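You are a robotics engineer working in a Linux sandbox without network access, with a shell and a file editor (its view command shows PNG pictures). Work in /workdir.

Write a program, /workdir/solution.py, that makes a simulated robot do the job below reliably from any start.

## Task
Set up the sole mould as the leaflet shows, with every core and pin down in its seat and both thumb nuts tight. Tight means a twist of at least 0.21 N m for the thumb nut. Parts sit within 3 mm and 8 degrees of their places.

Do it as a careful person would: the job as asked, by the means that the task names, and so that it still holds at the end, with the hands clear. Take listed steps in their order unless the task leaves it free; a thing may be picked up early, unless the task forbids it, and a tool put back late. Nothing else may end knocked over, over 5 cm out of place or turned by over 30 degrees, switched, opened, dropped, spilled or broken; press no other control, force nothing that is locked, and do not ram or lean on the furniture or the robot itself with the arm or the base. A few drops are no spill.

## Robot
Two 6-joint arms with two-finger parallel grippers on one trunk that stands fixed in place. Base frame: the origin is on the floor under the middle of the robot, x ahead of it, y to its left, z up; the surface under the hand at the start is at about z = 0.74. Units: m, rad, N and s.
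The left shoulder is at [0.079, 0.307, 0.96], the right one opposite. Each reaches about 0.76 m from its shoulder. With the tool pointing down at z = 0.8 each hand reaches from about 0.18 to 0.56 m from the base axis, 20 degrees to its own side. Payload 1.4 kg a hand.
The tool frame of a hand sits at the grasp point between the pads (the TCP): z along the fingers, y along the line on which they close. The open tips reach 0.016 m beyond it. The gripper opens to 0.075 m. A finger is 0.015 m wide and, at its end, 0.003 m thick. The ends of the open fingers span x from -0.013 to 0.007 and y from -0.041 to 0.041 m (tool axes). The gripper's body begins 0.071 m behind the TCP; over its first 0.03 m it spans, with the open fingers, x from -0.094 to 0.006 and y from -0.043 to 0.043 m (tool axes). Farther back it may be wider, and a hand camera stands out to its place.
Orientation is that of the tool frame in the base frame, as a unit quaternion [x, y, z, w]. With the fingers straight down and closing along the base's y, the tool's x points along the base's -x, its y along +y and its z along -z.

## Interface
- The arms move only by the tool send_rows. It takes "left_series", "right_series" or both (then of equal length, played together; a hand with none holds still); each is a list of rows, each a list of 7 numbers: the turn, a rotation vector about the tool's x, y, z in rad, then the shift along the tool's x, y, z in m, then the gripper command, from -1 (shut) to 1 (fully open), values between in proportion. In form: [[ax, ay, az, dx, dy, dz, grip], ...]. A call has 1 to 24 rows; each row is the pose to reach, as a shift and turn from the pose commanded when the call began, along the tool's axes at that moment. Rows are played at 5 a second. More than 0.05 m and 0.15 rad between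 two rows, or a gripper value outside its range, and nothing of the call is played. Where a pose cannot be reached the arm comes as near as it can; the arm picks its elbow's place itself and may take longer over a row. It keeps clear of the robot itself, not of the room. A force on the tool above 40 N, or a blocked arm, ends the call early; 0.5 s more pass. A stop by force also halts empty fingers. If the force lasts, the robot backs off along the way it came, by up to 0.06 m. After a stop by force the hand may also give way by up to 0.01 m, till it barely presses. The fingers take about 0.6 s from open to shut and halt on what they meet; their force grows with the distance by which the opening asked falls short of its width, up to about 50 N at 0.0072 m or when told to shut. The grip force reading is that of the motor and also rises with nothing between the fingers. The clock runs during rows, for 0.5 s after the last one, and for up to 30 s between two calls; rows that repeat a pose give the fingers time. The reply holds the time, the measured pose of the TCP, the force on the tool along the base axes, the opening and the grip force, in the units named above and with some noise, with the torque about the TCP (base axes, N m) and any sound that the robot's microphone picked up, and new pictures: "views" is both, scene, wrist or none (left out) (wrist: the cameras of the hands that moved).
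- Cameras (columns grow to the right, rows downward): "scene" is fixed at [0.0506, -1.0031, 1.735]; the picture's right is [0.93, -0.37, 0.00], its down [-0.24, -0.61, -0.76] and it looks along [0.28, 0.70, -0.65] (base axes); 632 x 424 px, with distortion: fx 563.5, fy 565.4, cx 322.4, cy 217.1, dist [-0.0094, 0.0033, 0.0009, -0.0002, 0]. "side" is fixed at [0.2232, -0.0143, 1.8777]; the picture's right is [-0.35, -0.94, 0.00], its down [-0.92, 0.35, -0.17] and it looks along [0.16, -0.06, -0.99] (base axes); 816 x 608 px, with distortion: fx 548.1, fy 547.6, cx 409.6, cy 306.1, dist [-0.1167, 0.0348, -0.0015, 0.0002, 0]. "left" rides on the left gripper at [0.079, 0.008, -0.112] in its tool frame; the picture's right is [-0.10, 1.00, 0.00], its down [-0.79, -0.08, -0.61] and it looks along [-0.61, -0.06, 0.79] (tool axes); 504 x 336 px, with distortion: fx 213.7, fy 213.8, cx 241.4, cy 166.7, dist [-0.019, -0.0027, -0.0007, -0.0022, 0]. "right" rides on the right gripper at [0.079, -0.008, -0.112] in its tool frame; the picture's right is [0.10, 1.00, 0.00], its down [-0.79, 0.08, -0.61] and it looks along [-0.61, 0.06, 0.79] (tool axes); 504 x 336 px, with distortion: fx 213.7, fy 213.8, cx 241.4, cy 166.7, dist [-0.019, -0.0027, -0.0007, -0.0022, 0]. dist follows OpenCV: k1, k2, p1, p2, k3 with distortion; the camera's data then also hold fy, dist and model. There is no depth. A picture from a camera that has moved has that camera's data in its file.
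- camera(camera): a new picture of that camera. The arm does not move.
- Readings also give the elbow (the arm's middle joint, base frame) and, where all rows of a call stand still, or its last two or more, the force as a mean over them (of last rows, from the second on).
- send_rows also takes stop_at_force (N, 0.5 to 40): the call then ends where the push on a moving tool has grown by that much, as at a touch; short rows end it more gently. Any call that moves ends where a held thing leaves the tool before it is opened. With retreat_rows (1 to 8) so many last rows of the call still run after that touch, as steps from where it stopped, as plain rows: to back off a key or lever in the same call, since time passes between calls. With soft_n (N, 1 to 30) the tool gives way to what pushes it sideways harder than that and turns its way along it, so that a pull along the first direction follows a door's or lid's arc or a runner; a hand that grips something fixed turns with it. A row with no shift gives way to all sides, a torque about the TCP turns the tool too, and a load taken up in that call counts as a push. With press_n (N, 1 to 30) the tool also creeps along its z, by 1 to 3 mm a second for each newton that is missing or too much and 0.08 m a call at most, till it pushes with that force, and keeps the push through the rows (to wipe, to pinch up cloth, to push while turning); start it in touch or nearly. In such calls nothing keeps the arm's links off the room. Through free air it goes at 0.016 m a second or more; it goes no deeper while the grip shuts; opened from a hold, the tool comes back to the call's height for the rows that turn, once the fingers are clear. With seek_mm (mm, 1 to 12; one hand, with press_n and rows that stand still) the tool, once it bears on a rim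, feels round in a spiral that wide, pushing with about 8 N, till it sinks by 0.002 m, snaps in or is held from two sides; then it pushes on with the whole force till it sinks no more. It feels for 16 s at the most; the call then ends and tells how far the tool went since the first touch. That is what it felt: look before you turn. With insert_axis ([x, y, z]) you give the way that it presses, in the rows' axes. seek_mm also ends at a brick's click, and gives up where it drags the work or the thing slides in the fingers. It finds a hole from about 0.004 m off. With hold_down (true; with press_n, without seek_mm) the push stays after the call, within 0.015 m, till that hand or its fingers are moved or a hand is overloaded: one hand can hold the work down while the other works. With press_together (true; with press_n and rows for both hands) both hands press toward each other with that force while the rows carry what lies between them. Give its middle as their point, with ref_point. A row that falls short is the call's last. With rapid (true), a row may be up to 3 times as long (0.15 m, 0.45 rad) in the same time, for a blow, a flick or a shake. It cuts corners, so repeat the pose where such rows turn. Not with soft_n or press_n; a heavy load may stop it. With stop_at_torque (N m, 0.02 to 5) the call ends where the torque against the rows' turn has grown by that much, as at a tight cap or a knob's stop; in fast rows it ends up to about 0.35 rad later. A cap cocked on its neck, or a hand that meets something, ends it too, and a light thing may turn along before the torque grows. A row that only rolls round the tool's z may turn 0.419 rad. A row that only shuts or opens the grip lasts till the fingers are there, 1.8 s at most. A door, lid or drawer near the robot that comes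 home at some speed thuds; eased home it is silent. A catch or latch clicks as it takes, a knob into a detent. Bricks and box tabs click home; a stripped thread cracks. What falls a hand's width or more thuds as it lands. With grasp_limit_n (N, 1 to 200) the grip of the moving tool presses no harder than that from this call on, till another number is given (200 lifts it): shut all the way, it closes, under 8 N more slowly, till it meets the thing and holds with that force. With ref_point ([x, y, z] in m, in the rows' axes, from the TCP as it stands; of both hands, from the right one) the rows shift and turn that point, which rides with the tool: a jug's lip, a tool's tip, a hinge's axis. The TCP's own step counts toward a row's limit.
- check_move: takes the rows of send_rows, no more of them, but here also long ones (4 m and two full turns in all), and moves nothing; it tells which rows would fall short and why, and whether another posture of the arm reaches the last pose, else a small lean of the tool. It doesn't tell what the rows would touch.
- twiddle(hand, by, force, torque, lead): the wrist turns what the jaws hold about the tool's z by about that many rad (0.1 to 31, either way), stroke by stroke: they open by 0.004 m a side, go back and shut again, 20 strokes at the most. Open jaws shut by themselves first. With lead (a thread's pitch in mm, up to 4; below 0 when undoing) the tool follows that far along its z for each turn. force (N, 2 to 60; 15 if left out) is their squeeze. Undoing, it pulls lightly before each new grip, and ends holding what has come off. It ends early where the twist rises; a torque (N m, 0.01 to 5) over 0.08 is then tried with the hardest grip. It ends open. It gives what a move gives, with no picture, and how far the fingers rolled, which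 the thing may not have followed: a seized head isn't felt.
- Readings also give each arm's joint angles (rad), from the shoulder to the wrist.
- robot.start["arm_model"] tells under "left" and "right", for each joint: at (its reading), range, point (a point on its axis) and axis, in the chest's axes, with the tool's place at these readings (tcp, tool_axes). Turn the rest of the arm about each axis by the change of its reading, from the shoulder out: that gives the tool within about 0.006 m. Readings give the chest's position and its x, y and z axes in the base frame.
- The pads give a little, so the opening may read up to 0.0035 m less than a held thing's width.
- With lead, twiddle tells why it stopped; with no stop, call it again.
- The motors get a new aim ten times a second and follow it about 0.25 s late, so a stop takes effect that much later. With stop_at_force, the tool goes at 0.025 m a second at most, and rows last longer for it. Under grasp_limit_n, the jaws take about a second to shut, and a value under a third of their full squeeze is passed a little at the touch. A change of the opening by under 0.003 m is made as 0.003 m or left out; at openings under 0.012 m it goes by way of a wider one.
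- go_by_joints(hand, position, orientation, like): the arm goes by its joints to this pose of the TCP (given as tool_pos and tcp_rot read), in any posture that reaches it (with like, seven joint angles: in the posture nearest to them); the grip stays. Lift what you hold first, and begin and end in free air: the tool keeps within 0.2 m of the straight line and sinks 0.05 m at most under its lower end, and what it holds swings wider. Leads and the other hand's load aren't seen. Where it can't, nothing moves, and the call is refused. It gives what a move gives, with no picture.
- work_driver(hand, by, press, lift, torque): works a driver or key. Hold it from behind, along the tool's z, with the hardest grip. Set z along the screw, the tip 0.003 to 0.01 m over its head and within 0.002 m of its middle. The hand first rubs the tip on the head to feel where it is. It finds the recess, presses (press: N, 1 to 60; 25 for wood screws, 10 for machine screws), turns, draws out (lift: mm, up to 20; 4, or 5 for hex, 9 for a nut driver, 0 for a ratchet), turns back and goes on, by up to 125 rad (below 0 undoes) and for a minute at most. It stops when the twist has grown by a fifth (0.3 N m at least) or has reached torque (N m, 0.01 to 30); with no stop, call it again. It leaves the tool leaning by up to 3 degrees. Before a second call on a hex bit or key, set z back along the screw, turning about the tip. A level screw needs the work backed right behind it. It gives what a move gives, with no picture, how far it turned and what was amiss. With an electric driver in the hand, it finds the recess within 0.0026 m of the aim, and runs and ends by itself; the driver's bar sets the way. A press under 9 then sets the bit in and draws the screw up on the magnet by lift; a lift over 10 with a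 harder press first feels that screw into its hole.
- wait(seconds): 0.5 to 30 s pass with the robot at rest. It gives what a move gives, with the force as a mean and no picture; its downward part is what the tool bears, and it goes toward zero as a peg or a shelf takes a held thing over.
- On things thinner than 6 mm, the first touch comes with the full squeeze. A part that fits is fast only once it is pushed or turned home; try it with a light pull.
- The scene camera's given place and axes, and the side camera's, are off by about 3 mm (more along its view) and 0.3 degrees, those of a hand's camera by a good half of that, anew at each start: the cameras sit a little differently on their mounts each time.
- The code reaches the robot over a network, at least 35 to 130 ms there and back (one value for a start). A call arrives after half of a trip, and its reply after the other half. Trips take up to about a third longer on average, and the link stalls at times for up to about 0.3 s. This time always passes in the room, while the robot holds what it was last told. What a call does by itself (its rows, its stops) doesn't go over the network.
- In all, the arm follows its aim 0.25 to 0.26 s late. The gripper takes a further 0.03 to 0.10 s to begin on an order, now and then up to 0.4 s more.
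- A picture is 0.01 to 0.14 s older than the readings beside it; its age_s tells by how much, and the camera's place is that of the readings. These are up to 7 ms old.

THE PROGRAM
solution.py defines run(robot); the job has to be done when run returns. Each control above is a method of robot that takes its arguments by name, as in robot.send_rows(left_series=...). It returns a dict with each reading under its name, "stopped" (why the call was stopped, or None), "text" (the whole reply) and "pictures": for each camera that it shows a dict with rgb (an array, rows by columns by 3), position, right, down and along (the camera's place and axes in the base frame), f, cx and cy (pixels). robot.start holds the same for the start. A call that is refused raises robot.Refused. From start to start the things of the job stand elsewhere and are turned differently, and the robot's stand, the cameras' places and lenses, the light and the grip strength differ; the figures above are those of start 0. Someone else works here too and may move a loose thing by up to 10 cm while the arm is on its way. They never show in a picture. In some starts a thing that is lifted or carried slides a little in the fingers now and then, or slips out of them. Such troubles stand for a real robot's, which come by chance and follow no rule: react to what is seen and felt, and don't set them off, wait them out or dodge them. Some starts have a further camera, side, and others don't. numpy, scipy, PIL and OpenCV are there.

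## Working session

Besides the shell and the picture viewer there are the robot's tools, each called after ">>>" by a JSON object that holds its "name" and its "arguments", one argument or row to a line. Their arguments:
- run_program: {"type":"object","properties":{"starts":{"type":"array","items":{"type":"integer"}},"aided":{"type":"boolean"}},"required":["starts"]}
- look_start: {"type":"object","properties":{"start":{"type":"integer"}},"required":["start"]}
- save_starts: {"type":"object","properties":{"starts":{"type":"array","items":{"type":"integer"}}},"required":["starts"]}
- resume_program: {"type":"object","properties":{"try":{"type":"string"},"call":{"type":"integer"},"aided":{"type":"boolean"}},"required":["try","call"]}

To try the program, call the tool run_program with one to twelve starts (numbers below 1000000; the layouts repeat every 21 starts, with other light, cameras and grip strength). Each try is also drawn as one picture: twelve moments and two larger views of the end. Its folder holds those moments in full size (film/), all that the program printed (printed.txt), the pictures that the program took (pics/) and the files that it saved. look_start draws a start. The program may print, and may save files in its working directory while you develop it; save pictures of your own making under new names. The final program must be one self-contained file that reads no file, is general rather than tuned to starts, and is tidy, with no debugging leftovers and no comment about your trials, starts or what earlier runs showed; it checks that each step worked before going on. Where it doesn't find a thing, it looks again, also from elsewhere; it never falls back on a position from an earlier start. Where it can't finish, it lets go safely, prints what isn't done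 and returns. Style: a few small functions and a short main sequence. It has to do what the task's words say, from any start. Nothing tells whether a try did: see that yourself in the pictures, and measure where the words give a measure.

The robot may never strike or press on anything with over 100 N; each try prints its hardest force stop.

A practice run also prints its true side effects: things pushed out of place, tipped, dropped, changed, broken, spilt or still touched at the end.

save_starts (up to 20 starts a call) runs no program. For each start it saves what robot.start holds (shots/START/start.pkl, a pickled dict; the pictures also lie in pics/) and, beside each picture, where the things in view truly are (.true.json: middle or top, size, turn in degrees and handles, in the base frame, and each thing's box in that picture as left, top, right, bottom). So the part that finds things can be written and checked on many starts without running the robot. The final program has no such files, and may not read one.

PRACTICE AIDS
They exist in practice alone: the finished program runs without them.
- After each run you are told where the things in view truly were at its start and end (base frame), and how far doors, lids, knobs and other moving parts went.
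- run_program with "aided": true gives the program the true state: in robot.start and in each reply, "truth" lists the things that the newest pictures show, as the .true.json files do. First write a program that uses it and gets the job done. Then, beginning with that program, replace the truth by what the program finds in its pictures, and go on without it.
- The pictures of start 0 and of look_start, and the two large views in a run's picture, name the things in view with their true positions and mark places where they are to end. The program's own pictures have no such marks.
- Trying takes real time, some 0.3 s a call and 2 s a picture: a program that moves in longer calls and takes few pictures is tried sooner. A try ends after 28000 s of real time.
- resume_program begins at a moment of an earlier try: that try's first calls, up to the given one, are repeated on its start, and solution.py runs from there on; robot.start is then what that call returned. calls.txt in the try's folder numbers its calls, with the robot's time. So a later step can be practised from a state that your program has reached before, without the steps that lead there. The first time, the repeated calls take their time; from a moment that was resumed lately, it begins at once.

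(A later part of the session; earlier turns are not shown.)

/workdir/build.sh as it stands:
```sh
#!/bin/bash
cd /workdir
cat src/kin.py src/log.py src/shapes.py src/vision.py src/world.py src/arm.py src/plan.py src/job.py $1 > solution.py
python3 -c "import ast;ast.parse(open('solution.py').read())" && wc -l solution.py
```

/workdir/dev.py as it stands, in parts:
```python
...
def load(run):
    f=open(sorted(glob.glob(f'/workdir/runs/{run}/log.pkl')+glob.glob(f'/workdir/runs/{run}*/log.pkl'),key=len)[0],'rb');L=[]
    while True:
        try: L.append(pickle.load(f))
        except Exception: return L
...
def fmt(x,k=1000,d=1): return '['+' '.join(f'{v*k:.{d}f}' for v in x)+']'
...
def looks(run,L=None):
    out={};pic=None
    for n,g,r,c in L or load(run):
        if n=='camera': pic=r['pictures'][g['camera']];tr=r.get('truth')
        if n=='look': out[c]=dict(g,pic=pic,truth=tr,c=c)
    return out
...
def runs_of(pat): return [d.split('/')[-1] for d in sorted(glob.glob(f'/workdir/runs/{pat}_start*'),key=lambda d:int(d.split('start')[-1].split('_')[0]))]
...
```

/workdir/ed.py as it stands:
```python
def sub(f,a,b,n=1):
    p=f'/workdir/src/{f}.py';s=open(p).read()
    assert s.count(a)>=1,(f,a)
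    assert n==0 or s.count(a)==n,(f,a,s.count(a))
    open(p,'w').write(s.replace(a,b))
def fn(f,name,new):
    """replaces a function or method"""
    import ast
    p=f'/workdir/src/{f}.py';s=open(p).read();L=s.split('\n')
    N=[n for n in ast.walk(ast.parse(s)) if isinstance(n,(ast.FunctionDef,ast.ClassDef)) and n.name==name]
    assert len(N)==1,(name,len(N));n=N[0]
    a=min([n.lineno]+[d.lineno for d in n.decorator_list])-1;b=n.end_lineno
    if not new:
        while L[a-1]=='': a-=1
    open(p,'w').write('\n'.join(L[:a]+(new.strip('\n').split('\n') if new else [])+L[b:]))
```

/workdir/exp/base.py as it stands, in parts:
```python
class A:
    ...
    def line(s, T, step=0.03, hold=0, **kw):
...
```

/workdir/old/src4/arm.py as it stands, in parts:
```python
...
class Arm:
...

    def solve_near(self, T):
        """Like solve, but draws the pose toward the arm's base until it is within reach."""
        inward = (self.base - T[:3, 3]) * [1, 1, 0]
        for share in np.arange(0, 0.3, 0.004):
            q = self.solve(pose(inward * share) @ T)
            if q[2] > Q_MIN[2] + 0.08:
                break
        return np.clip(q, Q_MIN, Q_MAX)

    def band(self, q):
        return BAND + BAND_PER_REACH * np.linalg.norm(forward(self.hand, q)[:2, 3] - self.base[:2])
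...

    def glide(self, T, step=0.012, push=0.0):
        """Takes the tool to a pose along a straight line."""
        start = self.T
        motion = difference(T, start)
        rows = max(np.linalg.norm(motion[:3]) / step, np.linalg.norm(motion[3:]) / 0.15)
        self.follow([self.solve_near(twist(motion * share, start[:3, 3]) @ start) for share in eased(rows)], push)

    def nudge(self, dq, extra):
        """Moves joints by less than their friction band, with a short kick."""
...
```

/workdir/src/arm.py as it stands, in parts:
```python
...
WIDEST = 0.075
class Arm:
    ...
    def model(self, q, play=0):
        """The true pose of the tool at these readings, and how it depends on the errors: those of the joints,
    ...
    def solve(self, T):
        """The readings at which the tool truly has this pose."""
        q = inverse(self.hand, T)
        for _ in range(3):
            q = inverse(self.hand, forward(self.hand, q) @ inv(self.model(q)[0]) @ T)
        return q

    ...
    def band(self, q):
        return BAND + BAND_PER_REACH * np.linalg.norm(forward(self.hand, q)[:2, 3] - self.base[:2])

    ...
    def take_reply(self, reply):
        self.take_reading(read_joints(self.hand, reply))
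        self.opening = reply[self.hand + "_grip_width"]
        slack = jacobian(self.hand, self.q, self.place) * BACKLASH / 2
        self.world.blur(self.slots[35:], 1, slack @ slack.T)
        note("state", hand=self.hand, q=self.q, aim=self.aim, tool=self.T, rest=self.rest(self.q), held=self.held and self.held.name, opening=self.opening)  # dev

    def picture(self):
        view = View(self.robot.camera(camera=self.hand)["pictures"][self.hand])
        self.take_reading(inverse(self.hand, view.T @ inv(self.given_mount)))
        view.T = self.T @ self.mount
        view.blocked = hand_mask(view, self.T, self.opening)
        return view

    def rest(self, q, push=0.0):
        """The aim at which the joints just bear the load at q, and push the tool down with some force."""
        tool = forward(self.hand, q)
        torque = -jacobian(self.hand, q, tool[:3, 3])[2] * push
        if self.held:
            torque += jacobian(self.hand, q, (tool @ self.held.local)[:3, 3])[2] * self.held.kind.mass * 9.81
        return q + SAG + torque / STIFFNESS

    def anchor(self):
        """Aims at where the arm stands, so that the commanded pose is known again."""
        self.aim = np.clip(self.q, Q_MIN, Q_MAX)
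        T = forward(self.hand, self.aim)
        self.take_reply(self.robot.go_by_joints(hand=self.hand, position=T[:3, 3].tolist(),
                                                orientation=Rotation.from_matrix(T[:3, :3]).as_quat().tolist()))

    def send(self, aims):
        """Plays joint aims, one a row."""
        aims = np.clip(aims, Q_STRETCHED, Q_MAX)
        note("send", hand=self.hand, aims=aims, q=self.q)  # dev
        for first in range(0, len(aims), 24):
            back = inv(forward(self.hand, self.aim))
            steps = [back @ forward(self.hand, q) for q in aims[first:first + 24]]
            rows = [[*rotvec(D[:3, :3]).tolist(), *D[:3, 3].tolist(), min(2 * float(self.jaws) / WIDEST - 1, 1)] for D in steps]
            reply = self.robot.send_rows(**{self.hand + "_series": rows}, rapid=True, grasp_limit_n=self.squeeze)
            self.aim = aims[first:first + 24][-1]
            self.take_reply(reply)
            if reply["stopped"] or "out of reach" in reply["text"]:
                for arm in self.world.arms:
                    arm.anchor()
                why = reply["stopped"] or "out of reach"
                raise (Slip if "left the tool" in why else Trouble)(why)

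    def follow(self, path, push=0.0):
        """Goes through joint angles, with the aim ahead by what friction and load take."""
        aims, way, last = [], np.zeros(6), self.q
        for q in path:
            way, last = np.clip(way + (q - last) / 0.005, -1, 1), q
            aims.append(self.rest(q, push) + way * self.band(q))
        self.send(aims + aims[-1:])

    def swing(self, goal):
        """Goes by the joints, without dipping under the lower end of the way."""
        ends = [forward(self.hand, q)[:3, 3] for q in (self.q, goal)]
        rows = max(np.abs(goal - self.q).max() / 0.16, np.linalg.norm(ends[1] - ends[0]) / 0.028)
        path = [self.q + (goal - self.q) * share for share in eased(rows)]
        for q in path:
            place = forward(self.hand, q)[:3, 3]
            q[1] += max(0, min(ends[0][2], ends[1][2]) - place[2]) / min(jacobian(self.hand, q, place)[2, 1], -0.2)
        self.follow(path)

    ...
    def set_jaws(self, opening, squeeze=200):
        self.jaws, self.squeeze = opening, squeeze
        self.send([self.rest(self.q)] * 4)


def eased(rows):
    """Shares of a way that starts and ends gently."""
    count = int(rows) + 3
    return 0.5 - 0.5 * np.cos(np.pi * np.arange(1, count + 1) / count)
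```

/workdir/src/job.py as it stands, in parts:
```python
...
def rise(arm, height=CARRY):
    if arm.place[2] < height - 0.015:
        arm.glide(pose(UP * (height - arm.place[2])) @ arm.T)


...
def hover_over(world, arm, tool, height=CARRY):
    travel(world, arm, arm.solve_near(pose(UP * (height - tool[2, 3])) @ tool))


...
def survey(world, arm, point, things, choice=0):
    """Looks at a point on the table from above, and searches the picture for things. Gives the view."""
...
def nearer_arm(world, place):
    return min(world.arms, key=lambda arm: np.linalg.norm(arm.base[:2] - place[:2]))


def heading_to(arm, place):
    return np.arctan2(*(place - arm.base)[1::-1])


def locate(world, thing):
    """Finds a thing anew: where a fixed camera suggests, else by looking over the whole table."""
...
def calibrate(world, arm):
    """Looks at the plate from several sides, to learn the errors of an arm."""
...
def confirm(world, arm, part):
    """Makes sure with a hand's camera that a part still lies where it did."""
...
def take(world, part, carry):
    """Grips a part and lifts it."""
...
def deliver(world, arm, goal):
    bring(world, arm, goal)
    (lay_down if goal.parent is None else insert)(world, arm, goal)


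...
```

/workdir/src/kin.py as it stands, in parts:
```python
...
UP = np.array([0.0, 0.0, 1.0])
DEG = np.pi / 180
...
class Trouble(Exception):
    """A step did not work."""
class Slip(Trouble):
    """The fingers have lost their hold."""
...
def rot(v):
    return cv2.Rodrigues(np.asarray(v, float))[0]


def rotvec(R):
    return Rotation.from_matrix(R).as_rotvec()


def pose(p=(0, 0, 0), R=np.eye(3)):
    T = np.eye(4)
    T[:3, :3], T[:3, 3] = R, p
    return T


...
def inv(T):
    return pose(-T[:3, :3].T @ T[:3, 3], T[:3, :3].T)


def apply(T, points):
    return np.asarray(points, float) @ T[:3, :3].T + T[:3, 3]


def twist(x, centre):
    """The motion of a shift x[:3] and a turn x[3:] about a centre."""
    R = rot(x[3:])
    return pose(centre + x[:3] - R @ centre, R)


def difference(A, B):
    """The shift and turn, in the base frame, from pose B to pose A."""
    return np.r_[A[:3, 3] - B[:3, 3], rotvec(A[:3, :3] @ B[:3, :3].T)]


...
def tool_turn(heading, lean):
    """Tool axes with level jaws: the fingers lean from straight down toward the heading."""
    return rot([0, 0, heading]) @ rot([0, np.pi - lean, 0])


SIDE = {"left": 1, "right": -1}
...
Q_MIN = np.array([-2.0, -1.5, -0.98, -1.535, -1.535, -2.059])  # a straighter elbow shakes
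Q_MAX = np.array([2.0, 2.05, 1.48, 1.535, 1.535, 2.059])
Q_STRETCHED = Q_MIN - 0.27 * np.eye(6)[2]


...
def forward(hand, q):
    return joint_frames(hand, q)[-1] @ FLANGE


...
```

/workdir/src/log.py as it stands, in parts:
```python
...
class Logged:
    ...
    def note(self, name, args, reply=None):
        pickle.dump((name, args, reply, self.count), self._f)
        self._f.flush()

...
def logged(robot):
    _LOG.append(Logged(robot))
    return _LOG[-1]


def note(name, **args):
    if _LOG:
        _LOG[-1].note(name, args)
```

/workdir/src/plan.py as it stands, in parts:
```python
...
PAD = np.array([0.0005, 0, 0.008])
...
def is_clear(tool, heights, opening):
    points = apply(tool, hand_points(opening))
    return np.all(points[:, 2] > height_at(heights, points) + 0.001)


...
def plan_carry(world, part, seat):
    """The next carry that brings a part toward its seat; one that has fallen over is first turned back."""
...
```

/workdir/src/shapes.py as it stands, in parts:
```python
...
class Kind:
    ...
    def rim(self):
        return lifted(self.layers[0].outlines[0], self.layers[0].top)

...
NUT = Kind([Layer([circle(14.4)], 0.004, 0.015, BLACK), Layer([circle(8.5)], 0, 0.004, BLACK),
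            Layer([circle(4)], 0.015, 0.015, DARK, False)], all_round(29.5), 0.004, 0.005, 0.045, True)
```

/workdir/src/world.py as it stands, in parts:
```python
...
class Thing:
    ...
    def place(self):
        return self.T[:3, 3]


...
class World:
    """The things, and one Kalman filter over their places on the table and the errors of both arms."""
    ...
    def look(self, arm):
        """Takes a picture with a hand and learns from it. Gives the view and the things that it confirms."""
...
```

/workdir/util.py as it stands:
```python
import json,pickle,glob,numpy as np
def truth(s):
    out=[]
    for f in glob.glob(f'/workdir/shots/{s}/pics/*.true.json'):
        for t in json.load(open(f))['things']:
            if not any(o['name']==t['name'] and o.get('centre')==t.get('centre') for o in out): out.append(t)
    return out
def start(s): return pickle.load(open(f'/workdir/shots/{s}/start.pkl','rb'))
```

View /workdir/v/a.png

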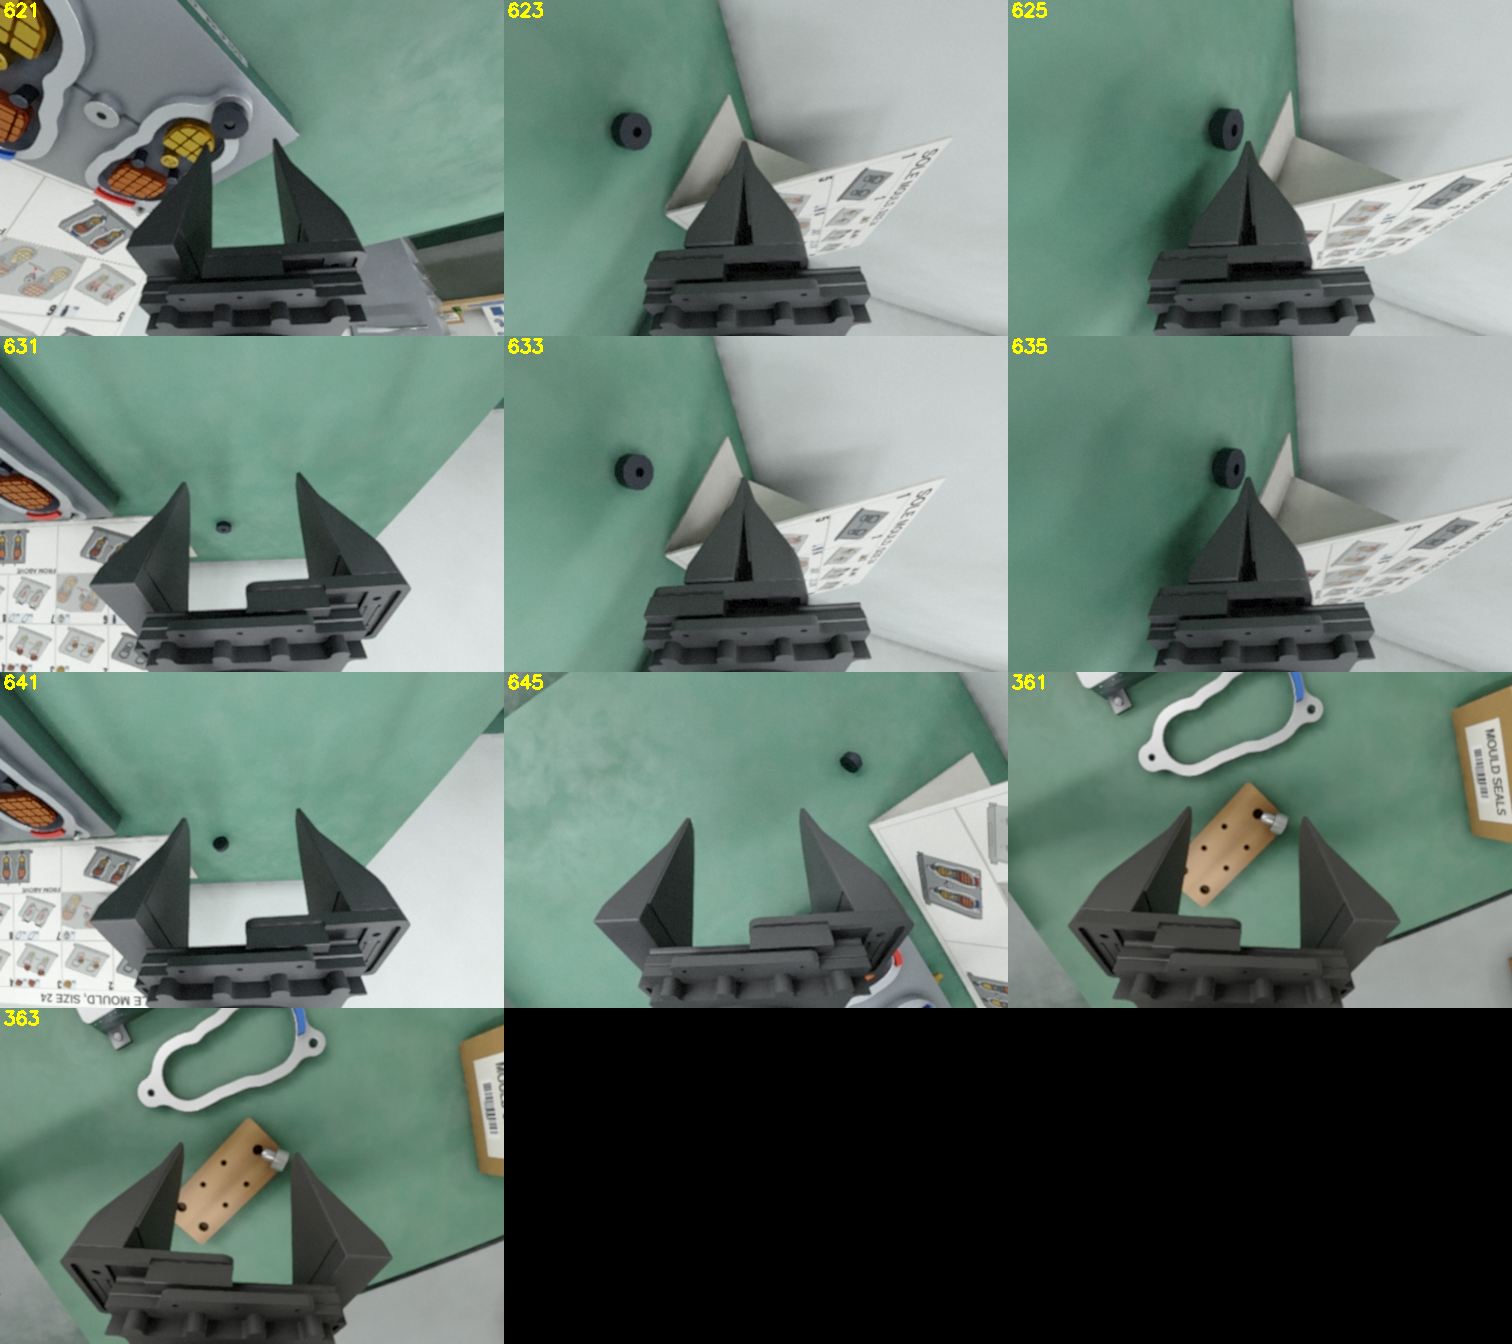

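```bash
cd /workdir; python3 - <<'E'
exec(open('dev.py').read())
for run in runs_of('012'):
    L=load(run);LK=looks(0,L);mx=np.zeros(6);mg=0;stop=False;mf=[]
    for n,g,r,c in L:
        if n=='send_rows': stop=r['stopped'];rep=r
        if n=='state' and not stop:
            mx=np.maximum(mx,np.abs(g['aim']-g['q']));mg=max(mg,np.linalg.norm((forward(g['hand'],g['aim'])-forward(g['hand'],g['q']))[:3,3]))
            if c>3: mf.append(np.linalg.norm(rep[g['hand']+'_ft_force']))
    print(run,'max gap',fmt(mx,1000,0),f'{mg*1000:.0f} F',fmt(np.sort(mf)[-3:],1,0))
    for c in [c for n,g,r,c in L if n=='drag']:
        if c+4 not in LK: continue
        g=LK[c+4];F=forward('left',g['q']);nm=[k for k in g['things'] if 'nut' in k and g['things'][k][0,3]>0.6]
        if not nm: continue
        T=min((g['things'][k] for k in nm),key=lambda T:np.linalg.norm(T[:2,3]-F[:2,3]))
        o=min((o for o in g['truth'] if 'nut' in o['name']),key=lambda o:np.linalg.norm(o['centre'][:2]-T[:2,3]))
        print('    ',c,'tool-read',fmt(difference(g['tool'],F),1000,0),'nut est-true',fmt(T[:2,3]-o['centre'][:2],1000,0),'plate est-true',fmt(g['things']['plate'][:2,3]-[0.579,-0.05],1000,0),g['seen'])
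E
```

```text
012_start0 max gap [14 70 47 76 37 64] 48 F [11 11 12]
     569 tool-read [-3 6 -7 26 35 21] nut est-true [-4 7] plate est-true [-4 6] ['right thumb nut']
012_start1 max gap [16 103 160 154 28 60] 53 F [11 11 13]
     621 tool-read [-8 -0 18 -25 -63 -18] nut est-true [9 1] plate est-true [7 1] ['left thumb nut']
     631 tool-read [-7 4 19 -23 -65 -14] nut est-true [11 0] plate est-true [7 1] ['left thumb nut']
012_start3 max gap [14 70 56 149 45 63] 55 F [12 12 12]
     528 tool-read [-1 2 -24 21 91 -13] nut est-true [-7 3] plate est-true [-7 1] ['left thumb nut', 'right thumb nut']
     719 tool-read [-5 1 -20 16 99 -21] nut est-true [-6 3] plate est-true [-7 1] ['left thumb nut']
012_start4 max gap [12 71 44 77 32 62] 54 F [11 11 13]
012_start7 max gap [12 69 48 76 25 63] 52 F [11 11 12]
     579 tool-read [-1 2 5 -19 -9 33] nut est-true [3 1] plate est-true [3 -0] ['right thumb nut']
012_start8 max gap [14 74 57 74 29 63] 56 F [10 10 12]
     575 tool-read [-1 3 -9 -21 46 27] nut est-true [1 -0] plate est-true [1 -1] ['left thumb nut']
012_start9 max gap [9 67 56 70 31 62] 53 F [11 12 12]
     544 tool-read [-4 9 -5 6 37 15] nut est-true [-4 6] plate est-true [-3 5] ['left thumb nut']
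012_start11 max gap [11 73 49 74 28 61] 55 F [10 12 12]
012_start13 max gap [15 75 43 141 26 21] 58 F [11 12 12]
012_start14 max gap [10 70 56 69 26 62] 53 F [11 12 12]
     567 tool-read [-2 13 -12 -66 66 15] nut est-true [-2 2] plate est-true [-3 1] ['right thumb nut']
012_start15 max gap [13 67 58 68 32 63] 58 F [12 12 13]
     583 tool-read [1 3 7 34 -19 -27] nut est-true [1 3] plate est-true [1 2] ['left thumb nut']
012_start16 max gap [10 73 52 73 25 63] 59 F [11 11 12]
     553 tool-read [-1 9 -5 -76 12 35] nut est-true [1 1] plate est-true [-1 1] ['left thumb nut']
```

```bash
cd /workdir; python3 - <<'E'
from ed import *
sub('kin','''
Q_STRETCHED = Q_MIN - 0.27 * np.eye(6)[2]''','')
fn('arm','solve_near','''
    def solve_near(self, T):
        """Like solve, but draws the pose toward the arm's base until it is within reach."""
        inward = (self.base - T[:3, 3]) * [1, 1, 0]
        for share in np.arange(0, 0.3, 0.002):
            q = self.solve(pose(inward * share) @ T)
            if q[2] > Q_MIN[2] + 0.02:
                break
        return np.clip(q, Q_MIN, Q_MAX)
''')
fn('arm','glide','''
    def glide(self, T, step=0.012, push=0.0):
        """Takes the tool to a pose along a straight line."""
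        start = self.T
        motion = difference(T, start)
        rows = max(np.linalg.norm(motion[:3]) / step, np.linalg.norm(motion[3:]) / 0.15)
        self.follow([self.solve_near(twist(motion * share, start[:3, 3]) @ start) for share in eased(rows)], push)
''')
fn('arm','send','''
    def send(self, aims):
        """Plays joint aims, one a row. Tells why the arm was stopped, if it was."""
        aims = np.clip(aims, Q_MIN - 0.02, Q_MAX)
        note("send", hand=self.hand, aims=aims, q=self.q)  # dev
        for first in range(0, len(aims), 24):
            back = inv(forward(self.hand, self.aim))
            steps = [back @ forward(self.hand, q) for q in aims[first:first + 24]]
            rows = [[*rotvec(D[:3, :3]).tolist(), *D[:3, 3].tolist(), min(2 * float(self.jaws) / WIDEST - 1, 1)] for D in steps]
            reply = self.robot.send_rows(**{self.hand + "_series": rows}, rapid=True, grasp_limit_n=self.squeeze)
            self.aim = aims[first:first + 24][-1]
            self.take_reply(reply)
            if reply["stopped"] or "out of reach" in reply["text"]:
                for arm in self.world.arms:
                    arm.anchor()
                if self.held and "left the tool" in reply["text"]:
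                    raise Slip("it slipped out of the fingers")
                return reply["stopped"] or "out of reach"
        return None
''')
fn('arm','follow','''
    def follow(self, path, push=0.0):
        """Goes through joint angles, with the aim ahead by what friction and load take.
        Friction alone can look like an obstacle, so only a second stop counts."""
        for _ in range(2):
            aims, way, last = [], np.zeros(6), self.q
            for q in path:
                way, last = np.clip(way + (q - last) / 0.005, -1, 1), q
                aims.append(self.rest(q, push) + way * self.band(q))
            stop = self.send(aims + aims[-1:])
            if not stop:
                return
            path = path[np.argmin(np.linalg.norm(np.array(path) - self.q, axis=1)):]
            if np.abs(path[-1] - self.q).max() < 0.025:
                return
        raise Trouble(stop)
''')
fn('job','drag','''
def flat_hands(arm, part, heights, length, opening, tip):
    """Ways to lay a hand on its side, with the lower fingertip at a place by a part, and to draw it back.
    Gives by how much the arm falls short, the pose of the tool on the part and the way that it points, the best first."""
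    ways = []
    for lean, side, turn in product(np.arange(50, 71, 4) * DEG, (1, -1), (0, 15 * DEG)):
        heading = heading_to(arm, part.place) - side * turn
        R, away = tool_turn(heading, lean) @ rot(UP * side * np.pi / 2), rot(UP * heading)[:, 0]
        radius = ((apply(part.T, part.kind.rim) - part.place) @ away).max()
        lower = np.array([PAD[0], (opening / 2 + 0.002) * np.sign(-R[2, 1]), 0.015])
        tool = pose(part.place + tip(away, radius) - R @ lower, R)
        if all(is_clear(pose(UP * 0.002 - away * length * k) @ tool, heights, opening) for k in (0, 0.5, 1)):
            short = np.linalg.norm(arm.model(arm.solve_near(tool))[0][:3, 3] - tool[:3, 3])
            ways.append((lean + 100 * short - 0.1 * side * SIDE[arm.hand], short, inv(part.T) @ tool, away))
    return min(ways, key=lambda way: way[0], default=[np.inf] * 4)[1:]


def drag(world, part):
    """Draws a part that no grip reaches nearer: hooked by its far edge, or else pinched by its near rim."""
    arm, heights = nearer_arm(world, part.place), world.heights([part])
    length, top = np.linalg.norm((part.place - arm.base)[:2]) - 0.6, part.kind.layers[0].top
    arm.jaws = 0
    short, hold, away = flat_hands(arm, part, heights, length, 0, lambda away, radius: away * (radius + 0.009) + UP * (top - 0.004))
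    pinch = short > 0.005 and part.kind is NUT or FORCE_PINCH
    if pinch:
        arm.jaws, length = 0.022, 0.04
        short, hold, away = flat_hands(arm, part, heights, length, arm.jaws, lambda away, radius: away * (0.05 - radius))
        short, hold = short - 0.045, inv(part.T) @ pose(-away * 0.056) @ part.T @ hold
    if short > 0.005 or length < 0.03:
        raise Trouble("no grip reaches it")
    note("drag", lean=np.arccos(-hold[2, 2]) / DEG, short=short, pinch=pinch)  # dev

    def move(ahead, up, push=0.0):
        arm.glide(pose(away * ahead + UP * up) @ part.T @ hold, 0.008, push)
        note("hook", error=difference(pose(away * ahead + UP * up) @ part.T @ hold, arm.T), elbow=arm.q[2])  # dev
        arm.picture()  # dev

    hover_over(world, arm, part.T @ hold)
    confirm(world, arm, part)
    move(0, 0.025)
    world.look(arm)
    move(0, 0.01)
    move(0, -0.002, 1.5)
    if pinch:
        move(0.012, -0.002, 1)
        arm.set_jaws(0, 8)
        arm.picture()  # dev
        move(-length, 0.002)
        arm.set_jaws(0.022)
        move(-length - 0.015, 0.002)
    else:
        move(-length, -0.002, 1.5 + 15 * part.kind.mass)
    place, part.local = part.place - away * length, None
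    rise(arm)
    survey(world, arm, place, [part])
''')
E
cat > exp/e5.py <<'E'

FORCE_PINCH = True
def run(robot):
    robot = logged(robot)
    world = World(robot)
    for arm in world.arms:
        arm.anchor()
    locate(world, world.plate)
    arm = world.arms[0]
    calibrate(world, arm)
    survey(world, arm, [0.55, 0.33], world.things)
    nuts = world.parts[-2:]
    for n in nuts:
        if not n.known: locate(world, n)
    nut = max(nuts, key=lambda n: n.place[0])
    other = min(nuts, key=lambda n: n.place[0])
    carry = plan_carry(world, other, world.seats[-2])
    take(world, other, carry); deliver(world, arm, carry.goal)
    drag(world, nut)
E
./build.sh exp/e5.py
```

```text
1626 solution.py
```

>>> {"name": "run_program", "arguments": {
  "starts": [1,22,0,14],
  "aided": true
}}

```text
start 1: the program ran to its end; ended at 96 s after 63 calls; force stops 0; side effects: none; picture: runs/013_start1/film.png
truly, at the start (base frame, m): heel core middle [0.395, 0.269, 0.75], turned -86.0 degrees; left toe core middle [0.56, 0.416, 0.749], turned -86.0 degrees; size stamp middle [0.413, -0.392, 0.761], turned -111.0 degrees; strap pin middle [0.454, -0.408, 0.761], turned -111.0 degrees; strap pin middle [0.44, -0.446, 0.761], turned -111.0 degrees; left mould ring middle [0.504, 0.158, 0.749], turned -101.0 degrees; heel core middle [0.476, 0.367, 0.75], turned -72.0 degrees; right toe core middle [0.566, 0.283, 0.749], turned -116.0 degrees; size stamp middle [0.399, -0.43, 0.761], turned -111.0 degrees; strap pin middle [0.492, -0.423, 0.761], turned -111.0 degrees; strap pin middle [0.477, -0.46, 0.761], turned -111.0 degrees; right mould ring middle [0.573, -0.268, 0.749], turned -104.0 degrees; sprue bush middle [0.523, -0.457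, 0.76], turned -111.0 degrees; thumb nut middle [0.637, 0.282, 0.747], turned -100.0 degrees; thumb nut middle [0.79, 0.242, 0.747], turned -88.0 degrees; pin rack middle [0.464, -0.434, 0.75], turned -111.0 degrees
truly, at the end (base frame, m): heel core middle [0.395, 0.269, 0.75], turned -86.0 degrees; left toe core middle [0.56, 0.416, 0.749], turned -86.0 degrees; size stamp middle [0.413, -0.392, 0.761], turned -111.0 degrees; strap pin middle [0.454, -0.408, 0.761], turned -111.0 degrees; strap pin middle [0.44, -0.446, 0.761], turned -111.0 degrees; left mould ring middle [0.504, 0.158, 0.749], turned -101.0 degrees; heel core middle [0.476, 0.367, 0.75], turned -72.0 degrees; right toe core middle [0.566, 0.283, 0.749], turned -116.0 degrees; size stamp middle [0.399, -0.43, 0.761], turned -111.0 degrees; strap pin middle [0.492, -0.423, 0.761], turned -111.0 degrees; strap pin middle [0.477, -0.46, 0.761], turned -111.0 degrees; right mould ring middle [0.573, -0.268, 0.749], turned -104.0 degrees; sprue bush middle [0.523, -0.457, 0.76], turned -111.0 degrees; thumb nut middle [0.477, 0.019, 0.799], turned -132.0 degrees; thumb nut middle [0.736, 0.255, 0.747], turned -87.0 degrees; pin rack middle [0.464, -0.434, 0.75], turned -111.0 degrees

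start 22: the program crashed; ended at 45 s after 21 calls; force stops 0; side effects: none; picture: runs/013_start22/film.png
truly, at the start (base frame, m): heel core middle [0.395, 0.269, 0.75], turned -86.0 degrees; left toe core middle [0.56, 0.416, 0.749], turned -86.0 degrees; size stamp middle [0.413, -0.392, 0.761], turned -111.0 degrees; strap pin middle [0.454, -0.408, 0.761], turned -111.0 degrees; strap pin middle [0.44, -0.446, 0.761], turned -111.0 degrees; left mould ring middle [0.504, 0.158, 0.749], turned -101.0 degrees; heel core middle [0.476, 0.367, 0.75], turned -72.0 degrees; right toe core middle [0.566, 0.283, 0.749], turned -116.0 degrees; size stamp middle [0.399, -0.43, 0.761], turned -111.0 degrees; strap pin middle [0.492, -0.423, 0.761], turned -111.0 degrees; strap pin middle [0.477, -0.46, 0.761], turned -111.0 degrees; right mould ring middle [0.573, -0.268, 0.749], turned -104.0 degrees; sprue bush middle [0.523, -0.457, 0.76], turned -111.0 degrees; thumb nut middle [0.637, 0.282, 0.747], turned -100.0 degrees; thumb nut middle [0.79, 0.242, 0.747], turned -88.0 degrees; pin rack middle [0.464, -0.434, 0.75], turned -111.0 degrees
truly, at the end (base frame, m): heel core middle [0.395, 0.269, 0.75], turned -86.0 degrees; left toe core middle [0.56, 0.416, 0.749], turned -86.0 degrees; size stamp middle [0.413, -0.392, 0.761], turned -111.0 degrees; strap pin middle [0.454, -0.408, 0.761], turned -111.0 degrees; strap pin middle [0.44, -0.446, 0.761], turned -111.0 degrees; left mould ring middle [0.504, 0.158, 0.749], turned -101.0 degrees; heel core middle [0.476, 0.367, 0.75], turned -72.0 degrees; right toe core middle [0.566, 0.283, 0.749], turned -116.0 degrees; size stamp middle [0.399, -0.43, 0.761], turned -111.0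 degrees; strap pin middle [0.492, -0.423, 0.761], turned -111.0 degrees; strap pin middle [0.477, -0.46, 0.761], turned -111.0 degrees; right mould ring middle [0.573, -0.268, 0.749], turned -104.0 degrees; sprue bush middle [0.523, -0.457, 0.76], turned -111.0 degrees; thumb nut middle [0.721, 0.284, 0.747], turned -98.0 degrees; thumb nut middle [0.79, 0.242, 0.747], turned -88.0 degrees; pin rack middle [0.464, -0.434, 0.75], turned -111.0 degrees
Traceback (most recent call last):
  File "solution.py", line 1625, in run
    take(world, other, carry); deliver(world, arm, carry.goal)
    ~~~~^^^^^^^^^^^^^^^^^^^^^
  File "solution.py", line 1260, in take
    confirm(world, arm, part)
    ~~~~~~~^^^^^^^^^^^^^^^^^^
  File "solution.py", line 1251, in confirm
    raise Trouble("it is not where it was")
<run_path>.Trouble: it is not where it was

start 0: the program ran to its end; ended at 99 s after 65 calls; force stops 0; side effects: none; picture: runs/013_start0/film.png
truly, at the start (base frame, m): heel core middle [0.394, 0.298, 0.75], turned -113.0 degrees; left toe core middle [0.573, 0.394, 0.749], turned -110.0 degrees; size stamp middle [0.51, -0.391, 0.761], turned -115.0 degrees; strap pin middle [0.55, -0.409, 0.761], turned -115.0 degrees; strap pin middle [0.533, -0.445, 0.761], turned -115.0 degrees; left mould ring middle [0.469, 0.168, 0.749], turned -100.0 degrees; heel core middle [0.461, 0.294, 0.75], turned -86.0 degrees; right toe core middle [0.563, 0.312, 0.749], turned -101.0 degrees; size stamp middle [0.493, -0.427, 0.761], turned -115.0 degrees; strap pin middle [0.586, -0.426, 0.761], turned -115.0 degrees; strap pin middle [0.569, -0.462, 0.761], turned -115.0 degrees; right mould ring middle [0.558, -0.253, 0.749], turned -97.0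 degrees; sprue bush middle [0.616, -0.462, 0.76], turned -115.0 degrees; thumb nut middle [0.66, 0.232, 0.747], turned -95.0 degrees; thumb nut middle [0.783, 0.235, 0.747], turned -55.0 degrees; pin rack middle [0.558, -0.435, 0.75], turned -115.0 degrees
truly, at the end (base frame, m): heel core middle [0.394, 0.298, 0.75], turned -113.0 degrees; left toe core middle [0.573, 0.394, 0.749], turned -110.0 degrees; size stamp middle [0.51, -0.391, 0.761], turned -115.0 degrees; strap pin middle [0.55, -0.409, 0.761], turned -115.0 degrees; strap pin middle [0.533, -0.445, 0.761], turned -115.0 degrees; left mould ring middle [0.469, 0.168, 0.749], turned -100.0 degrees; heel core middle [0.461, 0.294, 0.75], turned -86.0 degrees; right toe core middle [0.563, 0.312, 0.749], turned -101.0 degrees; size stamp middle [0.493, -0.427, 0.761], turned -115.0 degrees; strap pin middle [0.586, -0.426, 0.761], turned -115.0 degrees; strap pin middle [0.569, -0.462, 0.761], turned -115.0 degrees; right mould ring middle [0.558, -0.253, 0.749], turned -97.0 degrees; sprue bush middle [0.616, -0.462, 0.76], turned -115.0 degrees; thumb nut middle [0.477, 0.019, 0.799], turned -113.0 degrees; thumb nut middle [0.737, 0.247, 0.747], turned -53.0 degrees; pin rack middle [0.558, -0.435, 0.75], turned -115.0 degrees

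start 14: the program crashed; ended at 80 s after 46 calls; force stops 0; side effects: none; picture: runs/013_start14/film.png
truly, at the start (base frame, m): heel core middle [0.464, 0.275, 0.75], turned -86.0 degrees; left toe core middle [0.563, 0.401, 0.749], turned -94.0 degrees; size stamp middle [0.464, -0.416, 0.761], turned -94.0 degrees; strap pin middle [0.508, -0.419, 0.761], turned -94.0 degrees; strap pin middle [0.505, -0.459, 0.761], turned -94.0 degrees; left mould ring middle [0.554, 0.181, 0.749], turned -90.0 degrees; heel core middle [0.467, 0.405, 0.75], turned -77.0 degrees; right toe core middle [0.575, 0.284, 0.749], turned -103.0 degrees; size stamp middle [0.461, -0.456, 0.761], turned -94.0 degrees; strap pin middle [0.548, -0.422, 0.761], turned -94.0 degrees; strap pin middle [0.545, -0.462, 0.761], turned -94.0 degrees; right mould ring middle [0.467, -0.269, 0.749], turned -104.0 degrees; sprue bush middle [0.588, -0.445, 0.76], turned -94.0 degrees; thumb nut middle [0.773, 0.193, 0.747], turned -63.0 degrees; thumb nut middle [0.678, 0.317, 0.747], turned -111.0 degrees; pin rack middle [0.524, -0.44, 0.75], turned -94.0 degrees
truly, at the end (base frame, m): heel core middle [0.464, 0.275, 0.75], turned -86.0 degrees; left toe core middle [0.563, 0.401, 0.749], turned -94.0 degrees; size stamp middle [0.464, -0.416, 0.761], turned -94.0 degrees; strap pin middle [0.508, -0.419, 0.761], turned -94.0 degrees; strap pin middle [0.505, -0.459, 0.761], turned -94.0 degrees; left mould ring middle [0.554, 0.181, 0.749], turned -90.0 degrees; heel core middle [0.467, 0.405, 0.75], turned -77.0 degrees; right toe core middle [0.575, 0.284, 0.749], turned -103.0 degrees; size stamp middle [0.461, -0.456, 0.761], turned -94.0 degrees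; strap pin middle [0.548, -0.422, 0.761], turned -94.0 degrees; strap pin middle [0.545, -0.462, 0.761], turned -94.0 degrees; right mould ring middle [0.467, -0.269, 0.749], turned -104.0 degrees; sprue bush middle [0.588, -0.445, 0.76], turned -94.0 degrees; thumb nut middle [0.808, 0.242, 0.747], turned -62.0 degrees; thumb nut middle [0.477, 0.019, 0.799], turned -129.0 degrees; leaflet middle [0.86, -0.065, 0.873], turned -86.0 degrees
Traceback (most recent call last):
  File "solution.py", line 1626, in run
    drag(world, nut)
    ~~~~^^^^^^^^^^^^
  File "solution.py", line 1448, in drag
    confirm(world, arm, part)
    ~~~~~~~^^^^^^^^^^^^^^^^^^
  File "solution.py", line 1251, in confirm
    raise Trouble("it is not where it was")
<run_path>.Trouble: it is not where it was
```

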